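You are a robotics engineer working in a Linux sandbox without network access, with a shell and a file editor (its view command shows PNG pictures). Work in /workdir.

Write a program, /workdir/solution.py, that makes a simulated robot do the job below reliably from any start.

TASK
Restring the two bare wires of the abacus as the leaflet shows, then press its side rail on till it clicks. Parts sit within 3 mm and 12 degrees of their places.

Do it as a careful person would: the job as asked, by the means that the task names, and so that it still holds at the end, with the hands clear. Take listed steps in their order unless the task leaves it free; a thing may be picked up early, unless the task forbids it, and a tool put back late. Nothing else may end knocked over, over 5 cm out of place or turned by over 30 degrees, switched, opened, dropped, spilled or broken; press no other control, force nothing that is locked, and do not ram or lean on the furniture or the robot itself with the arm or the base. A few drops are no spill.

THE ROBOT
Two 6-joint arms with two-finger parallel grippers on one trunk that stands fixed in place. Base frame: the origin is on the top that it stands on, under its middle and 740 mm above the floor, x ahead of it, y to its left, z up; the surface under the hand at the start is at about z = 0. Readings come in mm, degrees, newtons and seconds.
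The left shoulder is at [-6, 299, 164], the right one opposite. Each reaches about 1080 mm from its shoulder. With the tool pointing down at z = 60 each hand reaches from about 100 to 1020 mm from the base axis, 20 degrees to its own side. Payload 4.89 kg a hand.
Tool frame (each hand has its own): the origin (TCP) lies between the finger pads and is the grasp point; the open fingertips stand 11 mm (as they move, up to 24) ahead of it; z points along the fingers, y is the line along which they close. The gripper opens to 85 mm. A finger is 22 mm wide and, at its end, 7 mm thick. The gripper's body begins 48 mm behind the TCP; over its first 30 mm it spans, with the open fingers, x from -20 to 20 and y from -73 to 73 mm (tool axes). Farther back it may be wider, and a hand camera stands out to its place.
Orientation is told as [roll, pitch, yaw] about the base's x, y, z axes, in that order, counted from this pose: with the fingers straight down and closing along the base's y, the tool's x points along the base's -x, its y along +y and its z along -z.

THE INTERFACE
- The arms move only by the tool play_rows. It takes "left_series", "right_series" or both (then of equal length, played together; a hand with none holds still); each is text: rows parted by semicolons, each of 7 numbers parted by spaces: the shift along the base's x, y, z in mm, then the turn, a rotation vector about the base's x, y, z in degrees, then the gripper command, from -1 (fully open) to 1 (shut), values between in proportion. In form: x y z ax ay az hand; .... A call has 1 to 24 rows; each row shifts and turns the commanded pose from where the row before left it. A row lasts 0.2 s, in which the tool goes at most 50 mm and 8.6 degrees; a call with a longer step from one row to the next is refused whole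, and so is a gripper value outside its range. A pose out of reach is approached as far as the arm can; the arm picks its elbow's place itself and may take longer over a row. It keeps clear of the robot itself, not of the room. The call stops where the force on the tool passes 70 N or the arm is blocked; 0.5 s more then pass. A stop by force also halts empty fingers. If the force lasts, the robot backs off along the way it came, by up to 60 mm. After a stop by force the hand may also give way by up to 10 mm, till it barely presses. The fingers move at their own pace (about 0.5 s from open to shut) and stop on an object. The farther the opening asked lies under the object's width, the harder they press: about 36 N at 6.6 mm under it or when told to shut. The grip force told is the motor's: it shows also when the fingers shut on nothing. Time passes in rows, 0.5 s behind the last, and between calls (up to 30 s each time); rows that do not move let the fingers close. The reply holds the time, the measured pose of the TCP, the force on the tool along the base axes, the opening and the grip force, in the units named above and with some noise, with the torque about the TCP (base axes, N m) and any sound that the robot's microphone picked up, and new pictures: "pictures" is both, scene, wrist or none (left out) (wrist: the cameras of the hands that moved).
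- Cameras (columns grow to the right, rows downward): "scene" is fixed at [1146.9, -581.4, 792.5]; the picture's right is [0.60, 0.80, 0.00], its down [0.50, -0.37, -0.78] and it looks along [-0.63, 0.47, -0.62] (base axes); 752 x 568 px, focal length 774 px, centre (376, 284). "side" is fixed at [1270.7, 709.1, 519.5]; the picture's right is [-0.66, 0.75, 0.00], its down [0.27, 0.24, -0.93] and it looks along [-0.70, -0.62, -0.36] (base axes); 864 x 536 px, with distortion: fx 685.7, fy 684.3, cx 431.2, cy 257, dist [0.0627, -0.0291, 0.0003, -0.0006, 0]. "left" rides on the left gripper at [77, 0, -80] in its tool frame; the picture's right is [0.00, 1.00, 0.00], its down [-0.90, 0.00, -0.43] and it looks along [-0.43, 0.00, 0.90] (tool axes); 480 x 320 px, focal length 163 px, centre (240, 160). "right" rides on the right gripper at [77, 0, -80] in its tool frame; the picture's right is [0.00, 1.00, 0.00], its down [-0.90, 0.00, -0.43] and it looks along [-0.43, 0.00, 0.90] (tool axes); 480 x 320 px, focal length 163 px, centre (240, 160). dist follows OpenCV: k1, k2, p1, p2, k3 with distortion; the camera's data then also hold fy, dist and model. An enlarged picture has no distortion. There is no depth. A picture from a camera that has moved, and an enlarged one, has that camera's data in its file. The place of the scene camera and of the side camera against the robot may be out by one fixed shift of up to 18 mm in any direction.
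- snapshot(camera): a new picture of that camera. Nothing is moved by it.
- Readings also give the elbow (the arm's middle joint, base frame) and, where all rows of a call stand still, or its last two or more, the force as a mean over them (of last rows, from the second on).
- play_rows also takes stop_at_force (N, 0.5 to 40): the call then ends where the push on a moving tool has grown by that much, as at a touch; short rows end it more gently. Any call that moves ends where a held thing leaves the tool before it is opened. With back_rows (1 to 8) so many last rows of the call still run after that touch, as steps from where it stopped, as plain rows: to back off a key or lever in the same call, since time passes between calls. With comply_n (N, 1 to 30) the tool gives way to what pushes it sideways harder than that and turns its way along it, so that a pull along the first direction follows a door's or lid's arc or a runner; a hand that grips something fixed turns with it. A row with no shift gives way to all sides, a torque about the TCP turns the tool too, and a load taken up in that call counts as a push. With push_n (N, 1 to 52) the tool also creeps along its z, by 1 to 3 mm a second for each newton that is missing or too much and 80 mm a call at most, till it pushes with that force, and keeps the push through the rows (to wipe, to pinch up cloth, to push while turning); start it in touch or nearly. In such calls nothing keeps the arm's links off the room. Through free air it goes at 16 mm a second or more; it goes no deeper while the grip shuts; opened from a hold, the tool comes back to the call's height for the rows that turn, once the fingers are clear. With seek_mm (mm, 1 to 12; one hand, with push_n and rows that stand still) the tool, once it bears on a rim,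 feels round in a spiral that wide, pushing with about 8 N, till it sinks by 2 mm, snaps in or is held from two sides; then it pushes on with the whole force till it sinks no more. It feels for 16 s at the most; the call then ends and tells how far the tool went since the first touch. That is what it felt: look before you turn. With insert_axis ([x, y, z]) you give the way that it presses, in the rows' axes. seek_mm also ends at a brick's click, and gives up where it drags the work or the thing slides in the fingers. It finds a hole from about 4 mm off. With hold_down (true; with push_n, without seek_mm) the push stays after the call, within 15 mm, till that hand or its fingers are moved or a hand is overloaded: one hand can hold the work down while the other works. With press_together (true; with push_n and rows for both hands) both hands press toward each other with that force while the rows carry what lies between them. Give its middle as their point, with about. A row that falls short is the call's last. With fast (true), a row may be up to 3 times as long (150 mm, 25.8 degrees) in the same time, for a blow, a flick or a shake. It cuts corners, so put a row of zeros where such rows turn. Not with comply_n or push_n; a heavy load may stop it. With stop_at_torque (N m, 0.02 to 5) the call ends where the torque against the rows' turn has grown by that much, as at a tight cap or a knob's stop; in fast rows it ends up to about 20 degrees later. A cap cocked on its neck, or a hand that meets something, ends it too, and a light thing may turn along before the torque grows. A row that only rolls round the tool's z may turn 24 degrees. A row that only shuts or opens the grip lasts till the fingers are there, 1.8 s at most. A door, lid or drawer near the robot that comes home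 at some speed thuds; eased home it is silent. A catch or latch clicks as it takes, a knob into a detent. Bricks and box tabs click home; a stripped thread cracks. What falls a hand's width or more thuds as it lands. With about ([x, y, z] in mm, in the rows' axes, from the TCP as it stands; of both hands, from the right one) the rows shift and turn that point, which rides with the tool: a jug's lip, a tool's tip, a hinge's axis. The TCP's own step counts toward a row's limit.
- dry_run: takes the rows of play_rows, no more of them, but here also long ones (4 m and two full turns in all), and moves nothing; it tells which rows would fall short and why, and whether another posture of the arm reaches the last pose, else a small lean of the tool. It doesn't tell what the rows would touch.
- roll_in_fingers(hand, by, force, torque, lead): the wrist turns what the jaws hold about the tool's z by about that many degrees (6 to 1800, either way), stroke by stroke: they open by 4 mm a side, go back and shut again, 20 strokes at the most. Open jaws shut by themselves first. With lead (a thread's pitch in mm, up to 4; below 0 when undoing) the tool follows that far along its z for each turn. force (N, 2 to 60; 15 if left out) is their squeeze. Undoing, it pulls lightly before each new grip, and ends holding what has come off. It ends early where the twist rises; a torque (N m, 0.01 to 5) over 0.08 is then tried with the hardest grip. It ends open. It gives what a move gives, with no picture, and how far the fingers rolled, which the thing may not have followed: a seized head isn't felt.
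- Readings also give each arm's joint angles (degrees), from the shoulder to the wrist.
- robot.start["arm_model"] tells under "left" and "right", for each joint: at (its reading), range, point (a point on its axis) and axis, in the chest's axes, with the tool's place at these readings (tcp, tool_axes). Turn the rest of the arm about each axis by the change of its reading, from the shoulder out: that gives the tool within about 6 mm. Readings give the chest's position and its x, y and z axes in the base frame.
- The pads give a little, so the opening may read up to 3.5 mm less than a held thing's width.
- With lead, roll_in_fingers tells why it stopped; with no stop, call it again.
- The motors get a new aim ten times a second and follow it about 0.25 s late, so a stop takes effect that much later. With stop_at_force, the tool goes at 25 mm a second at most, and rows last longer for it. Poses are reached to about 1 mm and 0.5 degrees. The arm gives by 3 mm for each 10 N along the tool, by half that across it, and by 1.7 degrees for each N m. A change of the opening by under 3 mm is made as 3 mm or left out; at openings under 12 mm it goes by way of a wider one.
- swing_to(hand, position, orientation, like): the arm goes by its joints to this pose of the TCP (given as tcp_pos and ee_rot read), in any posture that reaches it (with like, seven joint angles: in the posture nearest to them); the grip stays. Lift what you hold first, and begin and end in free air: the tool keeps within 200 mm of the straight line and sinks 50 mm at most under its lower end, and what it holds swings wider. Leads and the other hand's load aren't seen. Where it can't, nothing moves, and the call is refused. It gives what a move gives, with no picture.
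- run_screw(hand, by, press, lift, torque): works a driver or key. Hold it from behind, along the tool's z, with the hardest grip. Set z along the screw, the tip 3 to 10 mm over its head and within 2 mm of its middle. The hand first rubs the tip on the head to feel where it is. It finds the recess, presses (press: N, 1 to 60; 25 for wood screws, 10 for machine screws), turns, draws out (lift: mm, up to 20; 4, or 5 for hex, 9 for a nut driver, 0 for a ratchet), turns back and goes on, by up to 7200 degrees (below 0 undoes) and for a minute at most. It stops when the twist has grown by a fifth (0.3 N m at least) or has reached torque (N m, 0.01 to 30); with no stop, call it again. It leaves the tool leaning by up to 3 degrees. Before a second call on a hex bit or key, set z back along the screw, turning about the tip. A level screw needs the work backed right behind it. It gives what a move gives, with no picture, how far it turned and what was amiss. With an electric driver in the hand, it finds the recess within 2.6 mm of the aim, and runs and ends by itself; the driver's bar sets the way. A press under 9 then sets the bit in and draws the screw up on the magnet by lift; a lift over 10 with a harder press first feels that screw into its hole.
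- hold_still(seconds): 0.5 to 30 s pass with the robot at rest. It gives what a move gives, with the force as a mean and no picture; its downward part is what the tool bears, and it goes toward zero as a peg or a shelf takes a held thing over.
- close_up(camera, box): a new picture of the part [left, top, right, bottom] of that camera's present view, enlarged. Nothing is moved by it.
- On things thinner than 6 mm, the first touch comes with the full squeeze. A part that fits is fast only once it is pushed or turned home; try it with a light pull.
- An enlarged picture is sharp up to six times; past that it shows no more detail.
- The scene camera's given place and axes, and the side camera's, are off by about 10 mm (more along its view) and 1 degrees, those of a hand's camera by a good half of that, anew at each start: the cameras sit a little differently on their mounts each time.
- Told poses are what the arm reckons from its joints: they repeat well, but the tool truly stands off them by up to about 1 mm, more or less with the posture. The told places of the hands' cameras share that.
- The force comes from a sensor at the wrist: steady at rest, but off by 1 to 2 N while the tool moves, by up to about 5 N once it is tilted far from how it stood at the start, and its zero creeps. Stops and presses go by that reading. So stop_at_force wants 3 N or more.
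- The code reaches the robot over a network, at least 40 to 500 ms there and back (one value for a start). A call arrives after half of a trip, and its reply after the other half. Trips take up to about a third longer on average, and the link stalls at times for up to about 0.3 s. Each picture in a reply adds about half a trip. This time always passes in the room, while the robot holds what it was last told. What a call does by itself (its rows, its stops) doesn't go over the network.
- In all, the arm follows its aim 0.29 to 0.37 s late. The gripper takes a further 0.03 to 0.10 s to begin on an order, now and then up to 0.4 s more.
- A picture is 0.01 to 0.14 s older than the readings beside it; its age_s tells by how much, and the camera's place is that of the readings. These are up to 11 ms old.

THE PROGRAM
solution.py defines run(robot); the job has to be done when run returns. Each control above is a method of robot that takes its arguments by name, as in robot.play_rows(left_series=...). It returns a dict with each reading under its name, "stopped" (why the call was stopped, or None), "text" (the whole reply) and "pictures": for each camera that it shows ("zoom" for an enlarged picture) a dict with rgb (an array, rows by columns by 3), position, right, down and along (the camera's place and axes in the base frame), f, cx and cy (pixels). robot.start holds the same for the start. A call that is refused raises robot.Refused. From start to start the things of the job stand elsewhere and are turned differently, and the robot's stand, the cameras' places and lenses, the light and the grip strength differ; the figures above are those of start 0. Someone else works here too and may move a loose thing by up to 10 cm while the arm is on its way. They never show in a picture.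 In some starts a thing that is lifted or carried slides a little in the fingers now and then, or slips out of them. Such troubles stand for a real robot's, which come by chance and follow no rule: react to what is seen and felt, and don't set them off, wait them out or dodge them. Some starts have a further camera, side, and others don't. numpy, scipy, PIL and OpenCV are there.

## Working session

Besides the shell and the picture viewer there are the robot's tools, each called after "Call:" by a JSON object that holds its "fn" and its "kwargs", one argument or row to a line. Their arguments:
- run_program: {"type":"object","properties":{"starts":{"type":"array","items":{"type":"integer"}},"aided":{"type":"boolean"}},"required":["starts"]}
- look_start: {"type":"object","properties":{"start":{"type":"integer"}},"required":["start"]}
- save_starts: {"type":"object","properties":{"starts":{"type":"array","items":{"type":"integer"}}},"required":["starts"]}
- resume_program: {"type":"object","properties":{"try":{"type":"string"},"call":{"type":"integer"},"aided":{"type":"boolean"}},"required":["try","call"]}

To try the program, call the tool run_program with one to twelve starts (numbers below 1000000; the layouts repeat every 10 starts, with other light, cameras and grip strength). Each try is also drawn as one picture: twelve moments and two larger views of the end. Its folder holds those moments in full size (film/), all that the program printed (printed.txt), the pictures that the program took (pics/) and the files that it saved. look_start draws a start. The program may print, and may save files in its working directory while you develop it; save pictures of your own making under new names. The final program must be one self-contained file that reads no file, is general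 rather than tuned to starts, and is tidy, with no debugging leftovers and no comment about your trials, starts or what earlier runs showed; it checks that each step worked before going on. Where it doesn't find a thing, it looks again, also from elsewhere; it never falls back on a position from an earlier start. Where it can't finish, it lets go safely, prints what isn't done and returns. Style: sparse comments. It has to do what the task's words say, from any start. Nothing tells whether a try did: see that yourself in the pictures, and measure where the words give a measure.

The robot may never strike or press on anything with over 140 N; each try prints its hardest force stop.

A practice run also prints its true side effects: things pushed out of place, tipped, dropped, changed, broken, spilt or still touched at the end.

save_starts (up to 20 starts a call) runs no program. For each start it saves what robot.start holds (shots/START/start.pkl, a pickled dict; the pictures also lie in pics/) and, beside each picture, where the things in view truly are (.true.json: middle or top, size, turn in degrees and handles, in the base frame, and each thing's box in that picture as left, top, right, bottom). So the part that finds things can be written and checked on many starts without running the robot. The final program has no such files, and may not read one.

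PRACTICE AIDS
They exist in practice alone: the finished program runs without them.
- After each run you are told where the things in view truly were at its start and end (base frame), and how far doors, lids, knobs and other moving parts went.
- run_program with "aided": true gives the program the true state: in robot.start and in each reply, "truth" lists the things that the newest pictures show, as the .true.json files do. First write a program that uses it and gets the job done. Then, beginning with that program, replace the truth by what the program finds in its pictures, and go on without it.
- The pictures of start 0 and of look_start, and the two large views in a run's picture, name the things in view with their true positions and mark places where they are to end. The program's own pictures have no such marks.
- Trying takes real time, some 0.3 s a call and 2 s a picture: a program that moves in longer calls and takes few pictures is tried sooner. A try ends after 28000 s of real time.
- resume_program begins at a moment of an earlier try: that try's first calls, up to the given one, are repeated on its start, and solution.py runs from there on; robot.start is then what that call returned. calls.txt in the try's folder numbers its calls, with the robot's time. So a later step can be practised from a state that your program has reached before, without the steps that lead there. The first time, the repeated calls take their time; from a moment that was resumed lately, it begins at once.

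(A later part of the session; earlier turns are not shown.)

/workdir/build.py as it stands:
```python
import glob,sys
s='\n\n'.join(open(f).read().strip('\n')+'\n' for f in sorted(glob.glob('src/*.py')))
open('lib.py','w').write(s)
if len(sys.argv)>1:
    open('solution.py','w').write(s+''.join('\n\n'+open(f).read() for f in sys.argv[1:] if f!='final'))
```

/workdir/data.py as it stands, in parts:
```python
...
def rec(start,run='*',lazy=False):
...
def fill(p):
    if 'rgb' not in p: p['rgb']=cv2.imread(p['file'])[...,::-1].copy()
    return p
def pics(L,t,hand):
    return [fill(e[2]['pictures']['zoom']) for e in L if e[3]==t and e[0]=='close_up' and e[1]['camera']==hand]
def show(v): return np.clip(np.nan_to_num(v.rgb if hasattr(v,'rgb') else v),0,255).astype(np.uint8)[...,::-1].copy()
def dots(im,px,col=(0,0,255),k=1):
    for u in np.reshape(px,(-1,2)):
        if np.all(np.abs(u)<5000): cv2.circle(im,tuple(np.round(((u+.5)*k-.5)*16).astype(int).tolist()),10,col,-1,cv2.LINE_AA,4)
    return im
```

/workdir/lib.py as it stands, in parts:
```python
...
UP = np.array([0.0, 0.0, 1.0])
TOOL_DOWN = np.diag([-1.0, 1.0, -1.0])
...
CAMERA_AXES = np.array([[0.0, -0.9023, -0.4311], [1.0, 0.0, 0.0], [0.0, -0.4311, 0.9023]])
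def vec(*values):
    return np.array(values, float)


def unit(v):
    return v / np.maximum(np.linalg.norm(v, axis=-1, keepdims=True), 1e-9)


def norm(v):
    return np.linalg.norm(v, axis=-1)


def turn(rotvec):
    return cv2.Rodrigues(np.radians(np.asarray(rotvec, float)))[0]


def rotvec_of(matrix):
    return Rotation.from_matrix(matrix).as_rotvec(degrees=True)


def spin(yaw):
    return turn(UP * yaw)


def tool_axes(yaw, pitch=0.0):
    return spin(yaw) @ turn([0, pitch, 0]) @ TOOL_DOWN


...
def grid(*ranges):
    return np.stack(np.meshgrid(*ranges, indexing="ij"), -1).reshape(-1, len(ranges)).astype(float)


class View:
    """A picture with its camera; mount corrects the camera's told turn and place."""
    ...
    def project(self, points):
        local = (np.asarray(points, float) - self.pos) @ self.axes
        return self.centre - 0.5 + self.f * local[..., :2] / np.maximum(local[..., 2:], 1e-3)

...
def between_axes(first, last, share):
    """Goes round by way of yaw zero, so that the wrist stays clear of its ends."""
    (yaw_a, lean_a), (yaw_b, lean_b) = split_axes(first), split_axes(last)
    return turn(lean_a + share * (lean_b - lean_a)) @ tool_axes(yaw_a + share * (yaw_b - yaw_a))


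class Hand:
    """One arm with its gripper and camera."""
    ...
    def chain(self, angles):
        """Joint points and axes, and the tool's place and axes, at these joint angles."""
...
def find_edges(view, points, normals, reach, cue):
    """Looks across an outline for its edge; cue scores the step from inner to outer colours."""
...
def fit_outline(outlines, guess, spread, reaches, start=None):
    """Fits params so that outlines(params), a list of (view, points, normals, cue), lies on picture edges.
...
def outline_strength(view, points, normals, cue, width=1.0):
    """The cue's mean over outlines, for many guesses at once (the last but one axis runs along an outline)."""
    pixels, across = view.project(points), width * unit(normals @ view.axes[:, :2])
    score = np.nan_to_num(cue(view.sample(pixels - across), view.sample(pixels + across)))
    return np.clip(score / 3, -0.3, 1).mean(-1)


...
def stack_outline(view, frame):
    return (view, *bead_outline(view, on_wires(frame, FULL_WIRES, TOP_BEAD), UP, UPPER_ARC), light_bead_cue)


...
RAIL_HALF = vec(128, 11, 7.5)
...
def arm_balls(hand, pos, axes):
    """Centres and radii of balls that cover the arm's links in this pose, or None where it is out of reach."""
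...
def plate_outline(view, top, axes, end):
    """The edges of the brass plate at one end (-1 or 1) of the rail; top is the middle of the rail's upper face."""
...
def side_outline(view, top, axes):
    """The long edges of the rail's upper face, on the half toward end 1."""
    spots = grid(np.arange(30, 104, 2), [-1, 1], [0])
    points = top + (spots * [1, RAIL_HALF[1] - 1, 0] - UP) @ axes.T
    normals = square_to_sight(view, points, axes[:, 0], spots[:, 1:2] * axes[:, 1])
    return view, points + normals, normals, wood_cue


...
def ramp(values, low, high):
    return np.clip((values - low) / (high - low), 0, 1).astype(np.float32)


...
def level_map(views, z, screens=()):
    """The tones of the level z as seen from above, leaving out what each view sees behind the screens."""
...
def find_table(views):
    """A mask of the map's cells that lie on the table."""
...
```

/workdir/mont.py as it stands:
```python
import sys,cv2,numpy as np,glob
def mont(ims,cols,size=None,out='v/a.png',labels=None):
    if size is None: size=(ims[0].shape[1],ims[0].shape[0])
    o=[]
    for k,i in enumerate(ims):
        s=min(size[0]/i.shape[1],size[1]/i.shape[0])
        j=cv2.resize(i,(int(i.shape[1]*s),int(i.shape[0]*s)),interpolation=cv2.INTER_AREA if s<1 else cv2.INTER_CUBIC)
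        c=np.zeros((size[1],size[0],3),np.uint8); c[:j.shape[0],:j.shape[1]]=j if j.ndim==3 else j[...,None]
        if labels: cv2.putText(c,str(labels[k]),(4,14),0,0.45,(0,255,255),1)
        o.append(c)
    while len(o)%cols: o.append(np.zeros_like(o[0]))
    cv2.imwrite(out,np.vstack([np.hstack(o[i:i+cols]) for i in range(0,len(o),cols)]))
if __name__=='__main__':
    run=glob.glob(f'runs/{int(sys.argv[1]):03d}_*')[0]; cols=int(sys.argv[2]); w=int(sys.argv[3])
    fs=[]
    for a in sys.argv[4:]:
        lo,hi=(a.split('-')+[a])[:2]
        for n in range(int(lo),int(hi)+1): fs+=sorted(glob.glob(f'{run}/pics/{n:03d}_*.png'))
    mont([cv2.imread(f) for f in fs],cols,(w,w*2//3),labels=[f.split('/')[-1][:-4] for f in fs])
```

View /workdir/v/a.png

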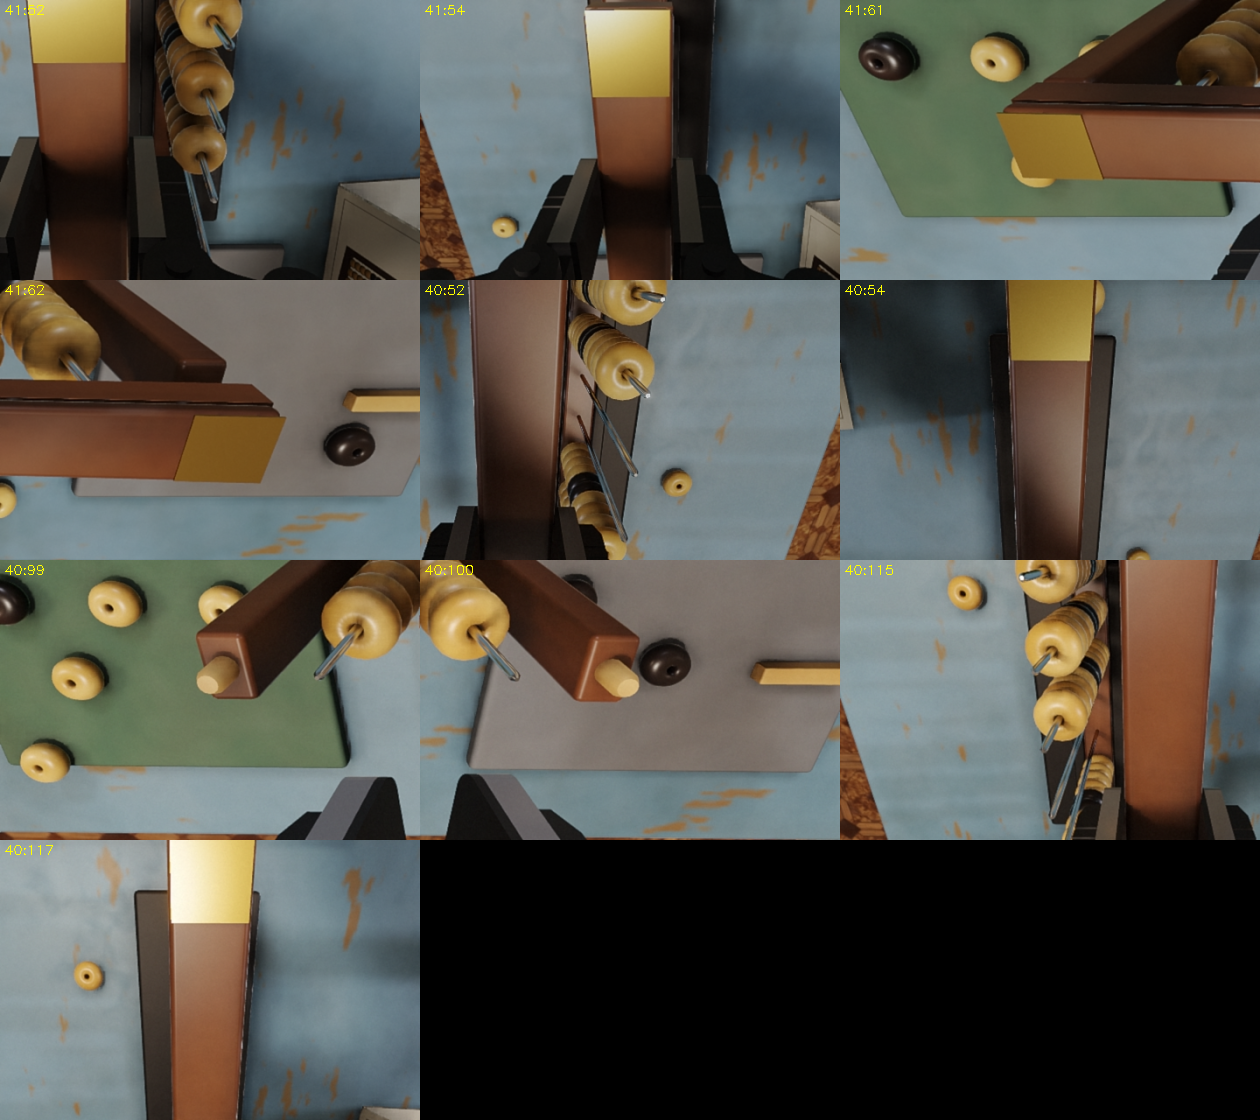

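```bash
cd /workdir && python3 build.py && cat > t_v.py <<'E'
from data import *
from lib import *
L=rec(41,'013',True)
note=[e for e in L if e[0]=='note'][0][1]; mount=note['mount']; frame=note['frame']; print(mount,frame)
ims=[]
for n in (52,54):
    r=L[n-1][2]; pos=np.array(r['left_tcp_pos']); ax=Rotation.from_euler('xyz',r['left_ee_rot'],degrees=True).as_matrix()@TOOL_DOWN
    v=View(fill(L[n][2]['pictures']['zoom']),mount)
    print(((v.told_pos-pos)@ax).round(2), rotvec_of(v.told_axes.T@ax@CAMERA_AXES).round(2))
    axes=ax@np.diag([1,-1,-1]); top=pos+ax@vec(-70,0,12)
    im=cv2.resize(show(v),None,fx=1.4,fy=1.4)
    dots(im,v.project(plate_outline(v,top,axes,1)[1]),(0,0,255),1.4); dots(im,v.project(side_outline(v,top,axes)[1]),(0,0,255),1.4)
    for s in (-1,1): dots(im,v.project([pos+ax@vec(11,s*11,z) for z in np.arange(-10,24,1.)]),(255,255,0),1.4)
    dots(im,v.project(stack_outline(v,frame)[1]),(0,255,0),1.4)
    ims.append(im)
mont(ims,2)
E
python3 t_v.py
```

```text
[ 0.52 -0.01  0.04  9.04  3.01 11.3 ] [504.86  79.44   0.21  90.03]
[ 77.76   0.31 -80.49] [-0.04 -0.01  0.04]
[ 77.73   0.47 -80.49] [-0.07  0.   -0.03]
```

View /workdir/v/a.png

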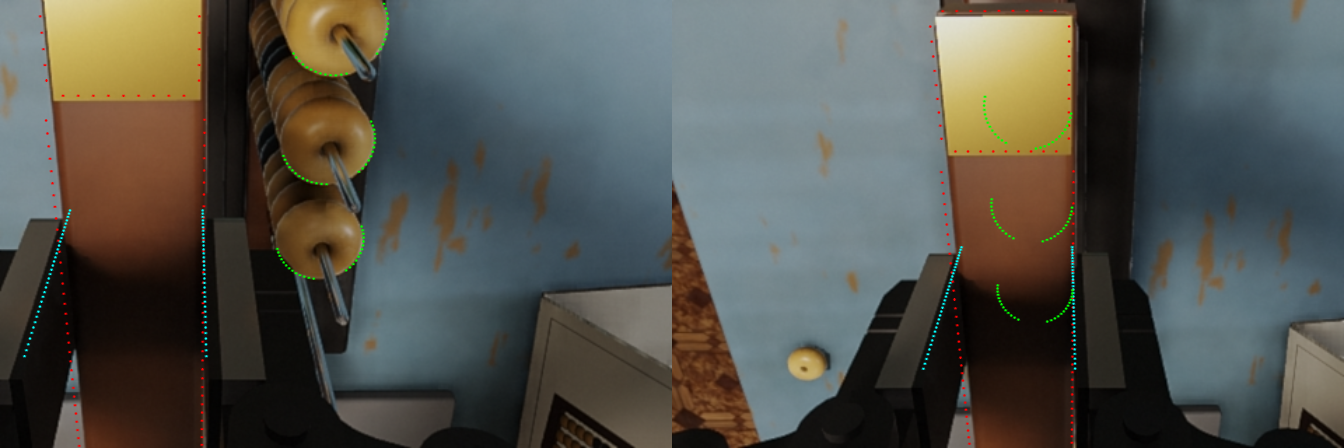

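```bash
cd /workdir && cat > t_v.py <<'E'
from data import *
from lib import *
L=rec(40,'013',True)
notes={e[1]['hand']:e[1] for e in L if e[0]=='note'}
ims=[]
for n,h in ((54,'left'),(117,'right')):
    mount=notes[h]['mount']
    r=L[n-1][2]; pos=np.array(r[h+'_tcp_pos']); ax=Rotation.from_euler('xyz',r[h+'_ee_rot'],degrees=True).as_matrix()@TOOL_DOWN
    v=View(fill(L[n][2]['pictures']['zoom']),mount); print(mount,L[n][1])
    axes=ax@np.diag([1,-1,-1]); top=pos+ax@vec(-25,0,12)
    im=cv2.resize(show(v)[:160,120:360],None,fx=2.8,fy=2.8,interpolation=cv2.INTER_CUBIC)
    o=plate_outline(v,top,axes,1)
    dots(im,v.project(o[1])-[120,0],(0,0,255),2.8); dots(im,v.project(side_outline(v,top,axes)[1])-[120,0],(255,0,255),2.8)
    e=find_edges(v,o[1],o[2],4,brass_cue); print(e[2].round(1),e[3].astype(int))
    ims.append(im)
V=[View(p,notes[h]['mount']) for h in('right','left') for p in pics(L,'survey',h)[:8]]
warm,red,br=level_map(V,0); T=find_table(V)
im=np.dstack([ramp(-warm,-1,.2),ramp(br,-1.5,.5),ramp(warm,0,1)])*255; im=im.astype(np.uint8).copy()
cv2.drawContours(im,cv2.findContours(T.astype(np.uint8),0,2)[0],-1,(255,255,255),1)
blue=(((warm < 0.2) & (red < 0.13))*255).astype(np.uint8)
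mont(ims+[im,blue],2,(672,400))
E
python3 t_v.py; grep held runs/011_start0/printed.txt
```

```text
[-0.04 -0.29 -0.46  0.62  0.11  0.2 ] {'camera': 'left', 'box': [133, 31, 347, 173]}
[0.  0.  0.  0.  0.  0.  0.  0.  0.  0.  0.1 0.  0.  0.1 0.1 0.1 0.1 0.  5.  3.5 4.2 3.5 2.7 2.5 2.6 2.4 0.  0.  2.  2.2 2.2 2.9 2.7 2.5 2.7 2.6] [0 0 0 0 0 0 0 0 0 1 1 1 1 1 1 1 1 1 1 1 1 1 1 1 1 1 0 0 1 1 1 1 1 1 1 1]
[ 0.74 -0.33 -0.12 -4.59 -1.93 -0.88] {'camera': 'right', 'box': [144, 38, 356, 179]}
[0.  0.  0.  0.  0.  0.  0.  0.  0.  1.3 1.3 1.3 1.4 1.5 1.5 1.6 1.7 1.7 1.8 2.1 2.2 2.3 2.  1.8 2.5 2.5 0.  0.  2.4 2.2 2.5 2.8 2.5 2.3 2.3 2.9] [0 0 0 0 0 0 0 0 0 1 1 1 1 1 1 1 1 1 1 1 1 1 1 1 1 1 0 0 1 1 1 1 1 1 1 1]
  held [ 0.43  0.07 -0.24] [0.04 0.   0.  ] 0.51 22.5
  held [-0.17  0.12 -0.27] [0.04 0.01 0.  ] 0.65 22.8
  held [-0.88 -0.22 -0.28] [ 0.04 -0.01  0.  ] 0.58 24.5
  held [-0.25 -0.12 -0.22] [ 0.03 -0.    0.  ] 0.58 24.5
  held [-0.6   0.3  -0.16] [0.03 0.   0.  ] 0.76 24.5
  held [-0.49 -0.1  -0.13] [ 0.03 -0.    0.  ] 0.75 24.5
  held [-0.35 -0.22 -0.27] [0.04 0.   0.  ] 0.6 24.5
  held [-0.59  0.28 -0.31] [ 0.04 -0.    0.  ] 0.6 24.5
  held [-0.71 -0.05 -0.28] [ 0.04 -0.01  0.  ] 0.58 22.8
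Trying again: the arm did not get there (stopped in row 3 (right hand): the held thing left the tool; the commanded pose is now the measured one)
  held [-0.34  0.14 -0.23] [0.03 0.01 0.  ] 0.64 22.8
  held [-0.68  0.12 -0.05] [ 0.01 -0.01  0.  ] 0.29 22.5
  held [ 0.1   0.03 -0.29] [0.04 0.01 0.  ] 0.51 22.5
  held [ 0.19 -0.08 -0.12] [ 0.02 -0.    0.  ] 0.74 24.5
  held [-0.62 -0.29 -0.21] [ 0.03 -0.    0.  ] 0.71 24.5
  held [ 1.04 -0.06 -0.4 ] [ 0.03 -0.01 -0.01] 0.6 22.5
```

View /workdir/v/a.png

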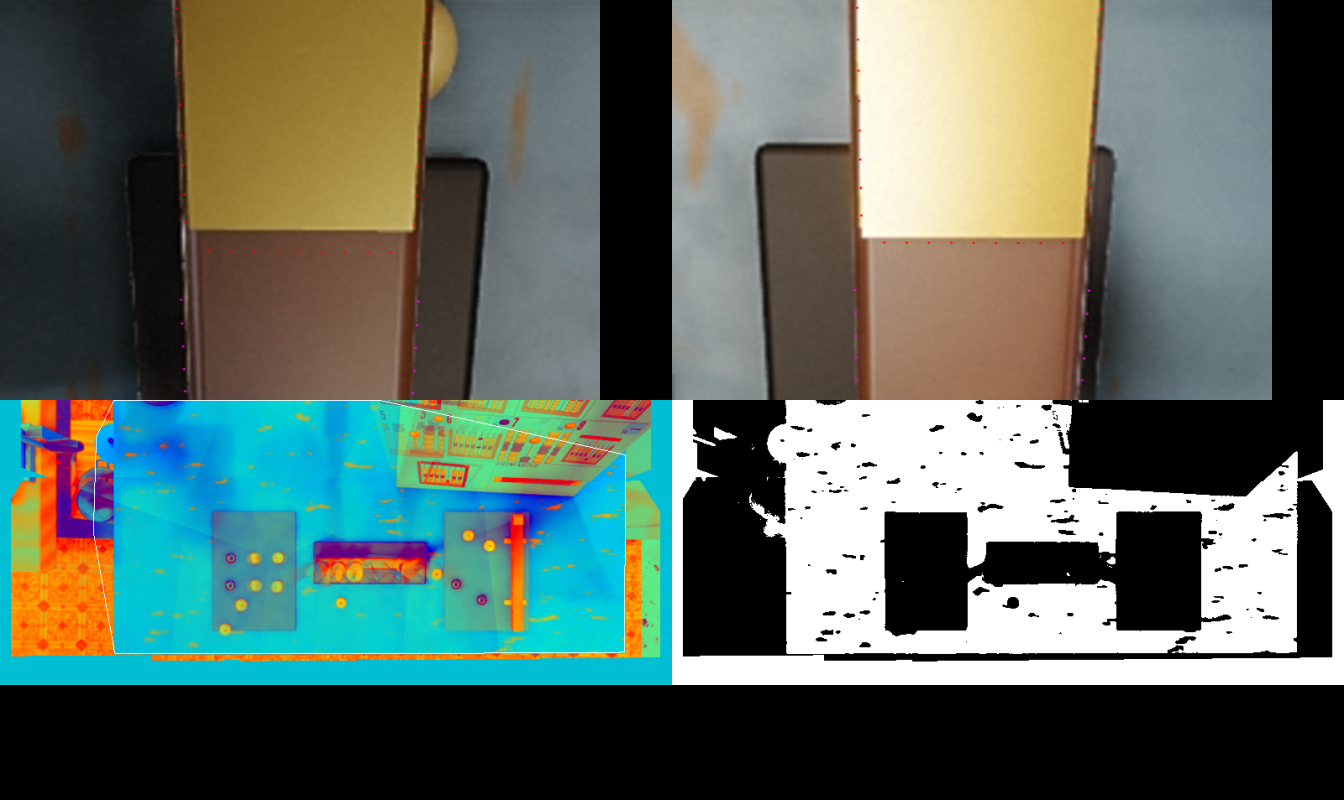

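```bash
cd /workdir && python3 - <<'E'
from data import *
L=rec(0,'011',True)
for n,(m,k,r,t) in enumerate(L):
    if m=='play_rows' and r['stopped'] and 'left the tool' in r['stopped']:
        for j in range(n-4,n+1):
            m,k,r,t=L[j]
            if m=='play_rows': print(j,t,r['clock'],k['right_series'].count(';')+1,r['right_tcp_pos'],r['right_ee_rot'],r['right_width'],r['right_grip_force'],r['stopped'],[l for l in r['text'].splitlines() if l.startswith('heard')])
E
grep -B6 -A12 'left the tool' runs/011_start0/printed.txt | cut -c1-330
```

```text
224 pick 325.6 16 [602.4, -228.4, 35.8] [0.1, 0.1, -0.2] 32.8 0.0 None []
225 pick 327.5 1 [602.3, -228.4, 35.7] [0.1, 0.1, -0.2] 22.8 35.3 None []
226 pick 329.2 5 [602.1, -228.5, 230.3] [0.1, 0.1, -0.2] 22.8 35.9 None []
227 thread 330.4 8 [592.7, -124.7, 230.0] [-0.4, 0.2, 0.4] 15.2 0.1 stopped in row 3 (right hand): the held thing left the tool; the commanded pose is now the measured one ['heard: thud']
BEAD 0 9
gauge right [-0.15 -0.04  0.05  0.43 -0.33  0.13] [505.21  79.65   0.85  89.98] [1.   0.96 1.   1.   1.  ]
  sight light [ 601.5 -227.6   18.1] tilt 7 share 1.00
  sight light [ 601.8 -227.6   16.7] tilt 8 share 0.82
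  plan right -0.0 [ 0. -0.  0.] [ 0.   0.  19.2]
  grip [ 0.7 -0.7  0.4] 22.8 [0.  0.5 0.2]
Trying again: the arm did not get there (stopped in row 3 (right hand): the held thing left the tool; the commanded pose is now the measured one)
survey [508.  80.   0.  90.] 0.56 [528.  420.    0.   -0.6] 0.84 [('l', 600, -200, 0), ('d', 496, -252, 0), ('l', 660, -266, 0), ('l', 534, 238, 0), ('d', 558, -254, 0), ('d', 456, -542, 0), ('l', 274, -538, 9), ('d', 480, 226, 14)]
  sight light [ 598.6 -199.8   17.6] tilt 6 share 1.00
  sight light [ 598.9 -199.6   16.1] tilt 6 share 0.83
  plan left -0.0 [ 0. -0.  0.] [ 0.   0.  19.2]
  grip [ 0.5  0.2 -0.9] 22.8 [-0.4  0.4 -0.1]
  wires [ 0.2  -0.01 -0.    0.02] [0.95 0.97]
  held [-0.34  0.14 -0.23] [0.03 0.01 0.  ] 0.64 22.8
  settled [-0.19 -0.01 -0.06]
  insert True [ -0.19   0.19 -19.36] [-0.2 -0.1  0. ] 22.8
  released 
BEAD 1 0
  sight light [ 657.8 -264.7   17.3] tilt 6 share 1.00
```

```bash
cd /workdir
cat > src/37_rail.py <<'E'
PLATE_HALF, PLATE_AT = vec(11, 10.2), 117.0
HOLES = ((117.0, 4.9), (93.0, 2.9))
RAIL_SEAT = 182.0


def brass_cue(inner, outer):
    step = np.log((inner + 6) / (outer + 6))
    return (1.7 * step[..., 1] - 0.7 * step[..., 2]) / 0.2


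def hole_cue(inner, outer):
    return np.log((outer[..., 0] + 6) / (inner[..., 0] + 6)) / 0.25


def face_outline(view, centre, axes, spots, outward):
    """Edge points, given in the rail's axes, and their outward normals as the view sees them."""
    points, outward = centre + spots @ axes.T, outward @ axes[:, :2].T
    normals = unit(np.cross(points - view.pos, np.cross(outward, axes[:, 2])))
    return view, points, normals * np.sign(np.sum(normals * outward, -1, keepdims=True))


def plate_outline(view, centre, axes, end):
    """The edges of the brass plate at one end (-1 or 1) of the rail's upper face."""
    outward = np.repeat([(1, 0), (-1, 0), (0, 1), (0, -1)], 9, 0)
    along = np.tile(np.linspace(-0.8, 0.8, 9), 4)[:, None] * outward[:, ::-1]
    spots = (outward + along) * PLATE_HALF @ np.eye(2, 3) + [end * PLATE_AT, 0, RAIL_HALF[2]]
    return *face_outline(view, centre, axes, spots, outward), brass_cue


def hole_outline(view, centre, axes, end):
    """The rims of the two outermost holes at one end of the rail's lower face."""
    angles = np.radians(np.arange(0, 360, 20))
    ring = np.column_stack([np.cos(angles), np.sin(angles)])
    spots = np.concatenate([radius * ring @ np.eye(2, 3) + [end * at, 0, -RAIL_HALF[2]] for at, radius in HOLES])
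    return *face_outline(view, centre, axes, spots, np.tile(ring, (len(HOLES), 1))), hole_cue


def marks_in(views, centre, axes):
    """Of views (view, end), those that face the plates or the holes, as (outline, view, end)."""
    fronts = [unit(view.pos - centre - end * PLATE_AT * axes[:, 0]) @ axes[:, 2] for view, end in views]
    return [(plate_outline if front > 0 else hole_outline, *shown) for front, shown in zip(fronts, views) if abs(front) > 0.12]


def search_marks(marks, centre, axes, shifts):
    """The shift, out of those given, with which the marks show best, and how well."""
    score = np.zeros(len(shifts))
    for outline, view, end in marks:
        _, points, normals, cue = outline(view, centre, axes, end)
        score += outline_strength(view, points + shifts[:, None], normals, cue, 3.5)
    return shifts[score.argmax()], score.max()


def fit_rail(marks, centre, axes, spread, pivot=None):
    """Refines the rail's pose, turning it about the pivot; also gives the share of its marks that shows."""
    pivot = centre if pivot is None else pivot

    def pose(p):
        turned = turn(axes @ p[3:])
        return pivot + turned @ (centre - pivot) + axes @ p[:3], turned @ axes

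    if not marks:
        return centre, axes, 0.0
    p, shares = fit_outline(lambda p: [outline(view, *pose(p), end) for outline, view, end in marks],
                            np.zeros(6), spread, (10, 6, 4, 2, 2))
    return *pose(p), shares.mean()


def rolled_axes(length, roll):
    across = unit(np.cross(UP, length))
    return np.column_stack([length, across, np.cross(length, across)]) @ turn([roll, 0, 0])


def locate_rail(views, centre, length):
    """The pose of the rail, on whichever face it lies, from views (view, end) of each end from two sides."""
    steps = np.arange(-15, 16, 1.5)
    shifts = grid(steps, steps, np.arange(-14, 33, 2))
    best = centre, rolled_axes(length, 0), 0.0
    for roll in sorted(range(-150, 181, 30), key=abs):
        axes, ends = rolled_axes(length, roll), []
        for end in (-1, 1):
            marks = marks_in([shown for shown in views if shown[1] == end], centre, axes)
            ends.append(centre + end * PLATE_AT * length + search_marks(marks, centre, axes, shifts)[0])
        pose = np.mean(ends, 0), rolled_axes(unit(ends[1] - ends[0]), roll)
        best = max(best, fit_rail(marks_in(views, *pose), *pose, (3, 3, 3, 15, 3, 3)), key=lambda fit: fit[2])
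        if best[2] > 0.8:
            break
    return best


def locate_held_rail(view, centre, axes, pivot):
    """The held rail's pose, from a view of its end 1; it may have slid, or turned about the pivot."""
    marks = [(plate_outline, view, 1)]
    shifts = grid(np.arange(-18, 18.1, 0.7), [-0.7, 0, 0.7], [0]) @ axes.T
    guesses = []
    for pitch in range(-14, 15, 2):
        turned = turn(pitch * axes[:, 1])
        moved = pivot + turned @ (centre - pivot)
        shift, score = search_marks(marks, moved, turned @ axes, shifts)
        guesses.append((score - abs(pitch) / 100, moved + shift, turned @ axes))
    _, centre, axes = max(guesses, key=lambda guess: guess[0])
    return fit_rail(marks, centre, axes, (3, 1, 1, 1.5, 3, 0.03), pivot)
E
python3 build.py; cat > t_v.py <<'E'
from data import *
import lib,time
from lib import *
L=rec(0,'012',True)
notes={e[1]['hand']:e[1] for e in L if e[0]=='note'}
for ns in ((39,40,42,43),(92,93,95,96),(127,128,130,131)):
    h=L[ns[0]][1]['camera']
    V=[(View(fill(L[n][2]['pictures']['zoom']),notes[h]['mount']),e) for n,e in zip(ns,(-1,1,-1,1))]
    t=time.time(); c,a,s=locate_rail(V,vec(528,422,20) if ns[0]==39 else vec(518,386,20),vec(1,0,0)); print(c,Rotation.from_matrix(a).as_euler('xyz',degrees=True),s,time.time()-t)
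    if ns[0]>39:
        def o(p):
            lib.HOLES=((117,p[6]),(p[8],p[7]))
            return [hole_outline(v,c+a@p[:3],a@turn(p[3:6]),e) for v,e in V]
        p,s=fit_outline(o,[0]*6+[4.9,2.9,93],[3]*9,(6,4,2,2)); print(p,s)
E
python3 t_v.py
```

```text
[525.74 419.29  26.52] [-0.62  0.28  0.05] 1.0 0.17936277389526367
[517.68 387.28  21.84] [-104.42    7.39   -1.93] 0.45833333333333337 1.7741992473602295
[ 0.48 -0.51  0.35 -0.08  0.09  0.66  4.19  2.84 93.4 ] [0.22 0.   0.25 0.  ]
[518.73 383.2   10.15] [-104.59    1.07    0.31] 0.5 1.8680872917175293
[ 0.36  0.04  1.31  0.05 -0.08 -0.37  5.07  2.53 92.38] [0.08 0.   0.   0.  ]
```

```bash
cd /workdir && cat > t_v.py <<'E'
from data import *
import lib,time
from lib import *
L=rec(0,'012',True)
notes={e[1]['hand']:e[1] for e in L if e[0]=='note'}
ns=(92,93,95,96)
h=L[ns[0]][1]['camera']; print(h)
V=[(View(fill(L[n][2]['pictures']['zoom']),notes[h]['mount']),e) for n,e in zip(ns,(-1,1,-1,1))]
c,a=vec(517.5,383.5,17.5),rolled_axes(spin(.6)[:,0],180)
mont([dots(show(v),v.project(hole_outline(v,c,a,e)[1])) for v,e in V],2)
E
python3 t_v.py
```

```text
left
```

View /workdir/v/a.png

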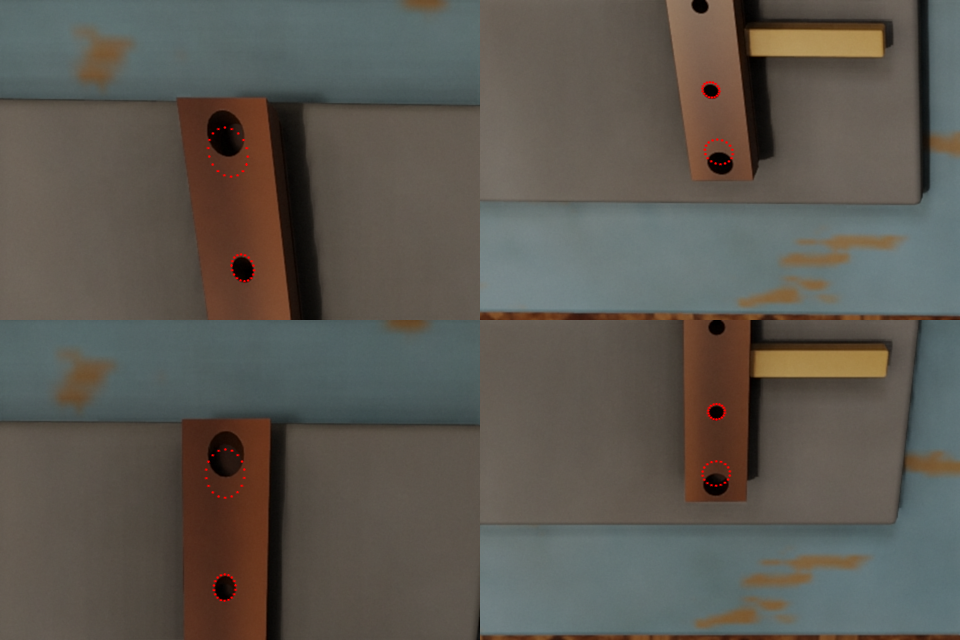

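```bash
cd /workdir && sed -i 's/HOLES = .*/HOLES = ((121.0, 4.4), (93.0, 2.5))/' src/37_rail.py && python3 build.py && cat > t_v.py <<'E'
from data import *
import lib,time
from lib import *
L=rec(0,'012',True)
notes={e[1]['hand']:e[1] for e in L if e[0]=='note'}
for ns in ((92,93,95,96),(127,128,130,131),(162,163,165,166)):
    h=L[ns[0]][1]['camera']
    V=[(View(fill(L[n][2]['pictures']['zoom']),notes[h]['mount']),e) for n,e in zip(ns,(-1,1,-1,1))]
    t=time.time(); c,a,s=locate_rail(V,vec(518,386,20),vec(1,0,0)); print(c,Rotation.from_matrix(a).as_euler('xyz',degrees=True),s,time.time()-t)
    def o(p):
        lib.HOLES=((p[8],p[6]),(93,p[7]))
        return [hole_outline(v,c+a@p[:3],a@turn(p[3:6]),e) for v,e in V]
    p,s=fit_outline(o,[0]*6+[4.4,2.5,121],[3]*9,(6,4,2,2)); print(p,s)
E
python3 t_v.py
```

```text
[517.96 385.06  18.35] [-168.66    0.38    0.53] 0.875 1.2879431247711182
[ -0.01   0.07  -0.1   -0.78   0.    -0.     4.37   2.49 120.92] [0.75 0.92 0.83 0.94]
[517.72 383.24  17.58] [178.11  -0.27   0.56] 0.8194444444444444 1.527764081954956
[  0.09   0.03   0.41   0.01  -0.05  -0.02   4.35   2.53 121.21] [1.   0.69 0.75 0.86]
[517.86 384.77  17.72] [-169.82    0.11    0.57] 0.9027777777777777 1.4123263359069824
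[ -0.03   0.03  -0.13  -0.55   0.01   0.     4.39   2.53 121.1 ] [0.89 0.97 0.94 0.83]
```

```bash
cd /workdir && cat > t_v.py <<'E'
from data import *
from lib import *
L=rec(0,'012',True)
class R: start=L[0][2]
H=[Hand(R,n) for n in('left','right')]
print(H[0].model['range'].T, H[0].model['at'])
def ik(h,pos,axes):
    angles=h.model['at'].copy(); _,_,p0,a0=h.chain(angles); sv=[]
    for share in np.minimum(np.arange(1,45)/40,1):
        pts,ja,at,aa=h.chain(angles)
        miss=np.append(p0+share*(pos-p0)-at,5*rotvec_of(between_axes(a0,axes,share)@aa.T))
        J=np.hstack([np.radians(np.cross(ja,at-pts)),5*ja])
        angles+=np.linalg.solve(J@J.T+0.02*np.eye(7),J@miss); sv.append(np.linalg.svd(J)[1][-1])
    return angles.round(),round(norm(miss),1),round(min(sv),2)
for x in (400,500,600):
  for lean in (45,90):
    for h,s in zip(H,(1,-1)):
        ax=turn([-s*lean,0,0])@TOOL_DOWN
        print(x,lean,h.name,*ik(h,vec(x,0,330)-12*ax[:,2],ax), arm_balls(h,vec(x,0,330),ax)[-30:,2].min().round())
print(ik(H[1],vec(560,290,230),tool_axes(-17)), ik(H[1],vec(505,130,230),tool_axes(0)))
E
python3 t_v.py
```

```text
[[-170.  -95.    0.    2.  -66. -170. -175.]
 [ 170.  112.    0.  164.  273.  170.  175.]] [28.6   7.59  0.   73.52 81.13 89.99 28.63]
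400 45 left [ 16. -11.   0. 116. 120.  47.  23.] 0.0 1.85 422.0
400 45 right [ 17. -11.   0. 116. 120.  47.  23.] 0.0 1.85 422.0
400 90 left [  5.  20.   0. 128. 238.   5.  90.] 0.0 0.25 230.0Traceback (most recent call last):
  File "/workdir/t_v.py", line 19, in <module>
    print(x,lean,h.name,*ik(h,vec(x,0,330)-12*ax[:,2],ax), arm_balls(h,vec(x,0,330),ax)[-30:,2].min().round())
                                                           ~~~~~~~~~~~~~~~~~~~~~~~~~~~~^^^^^^^^
TypeError: 'NoneType' object is not subscriptable
```

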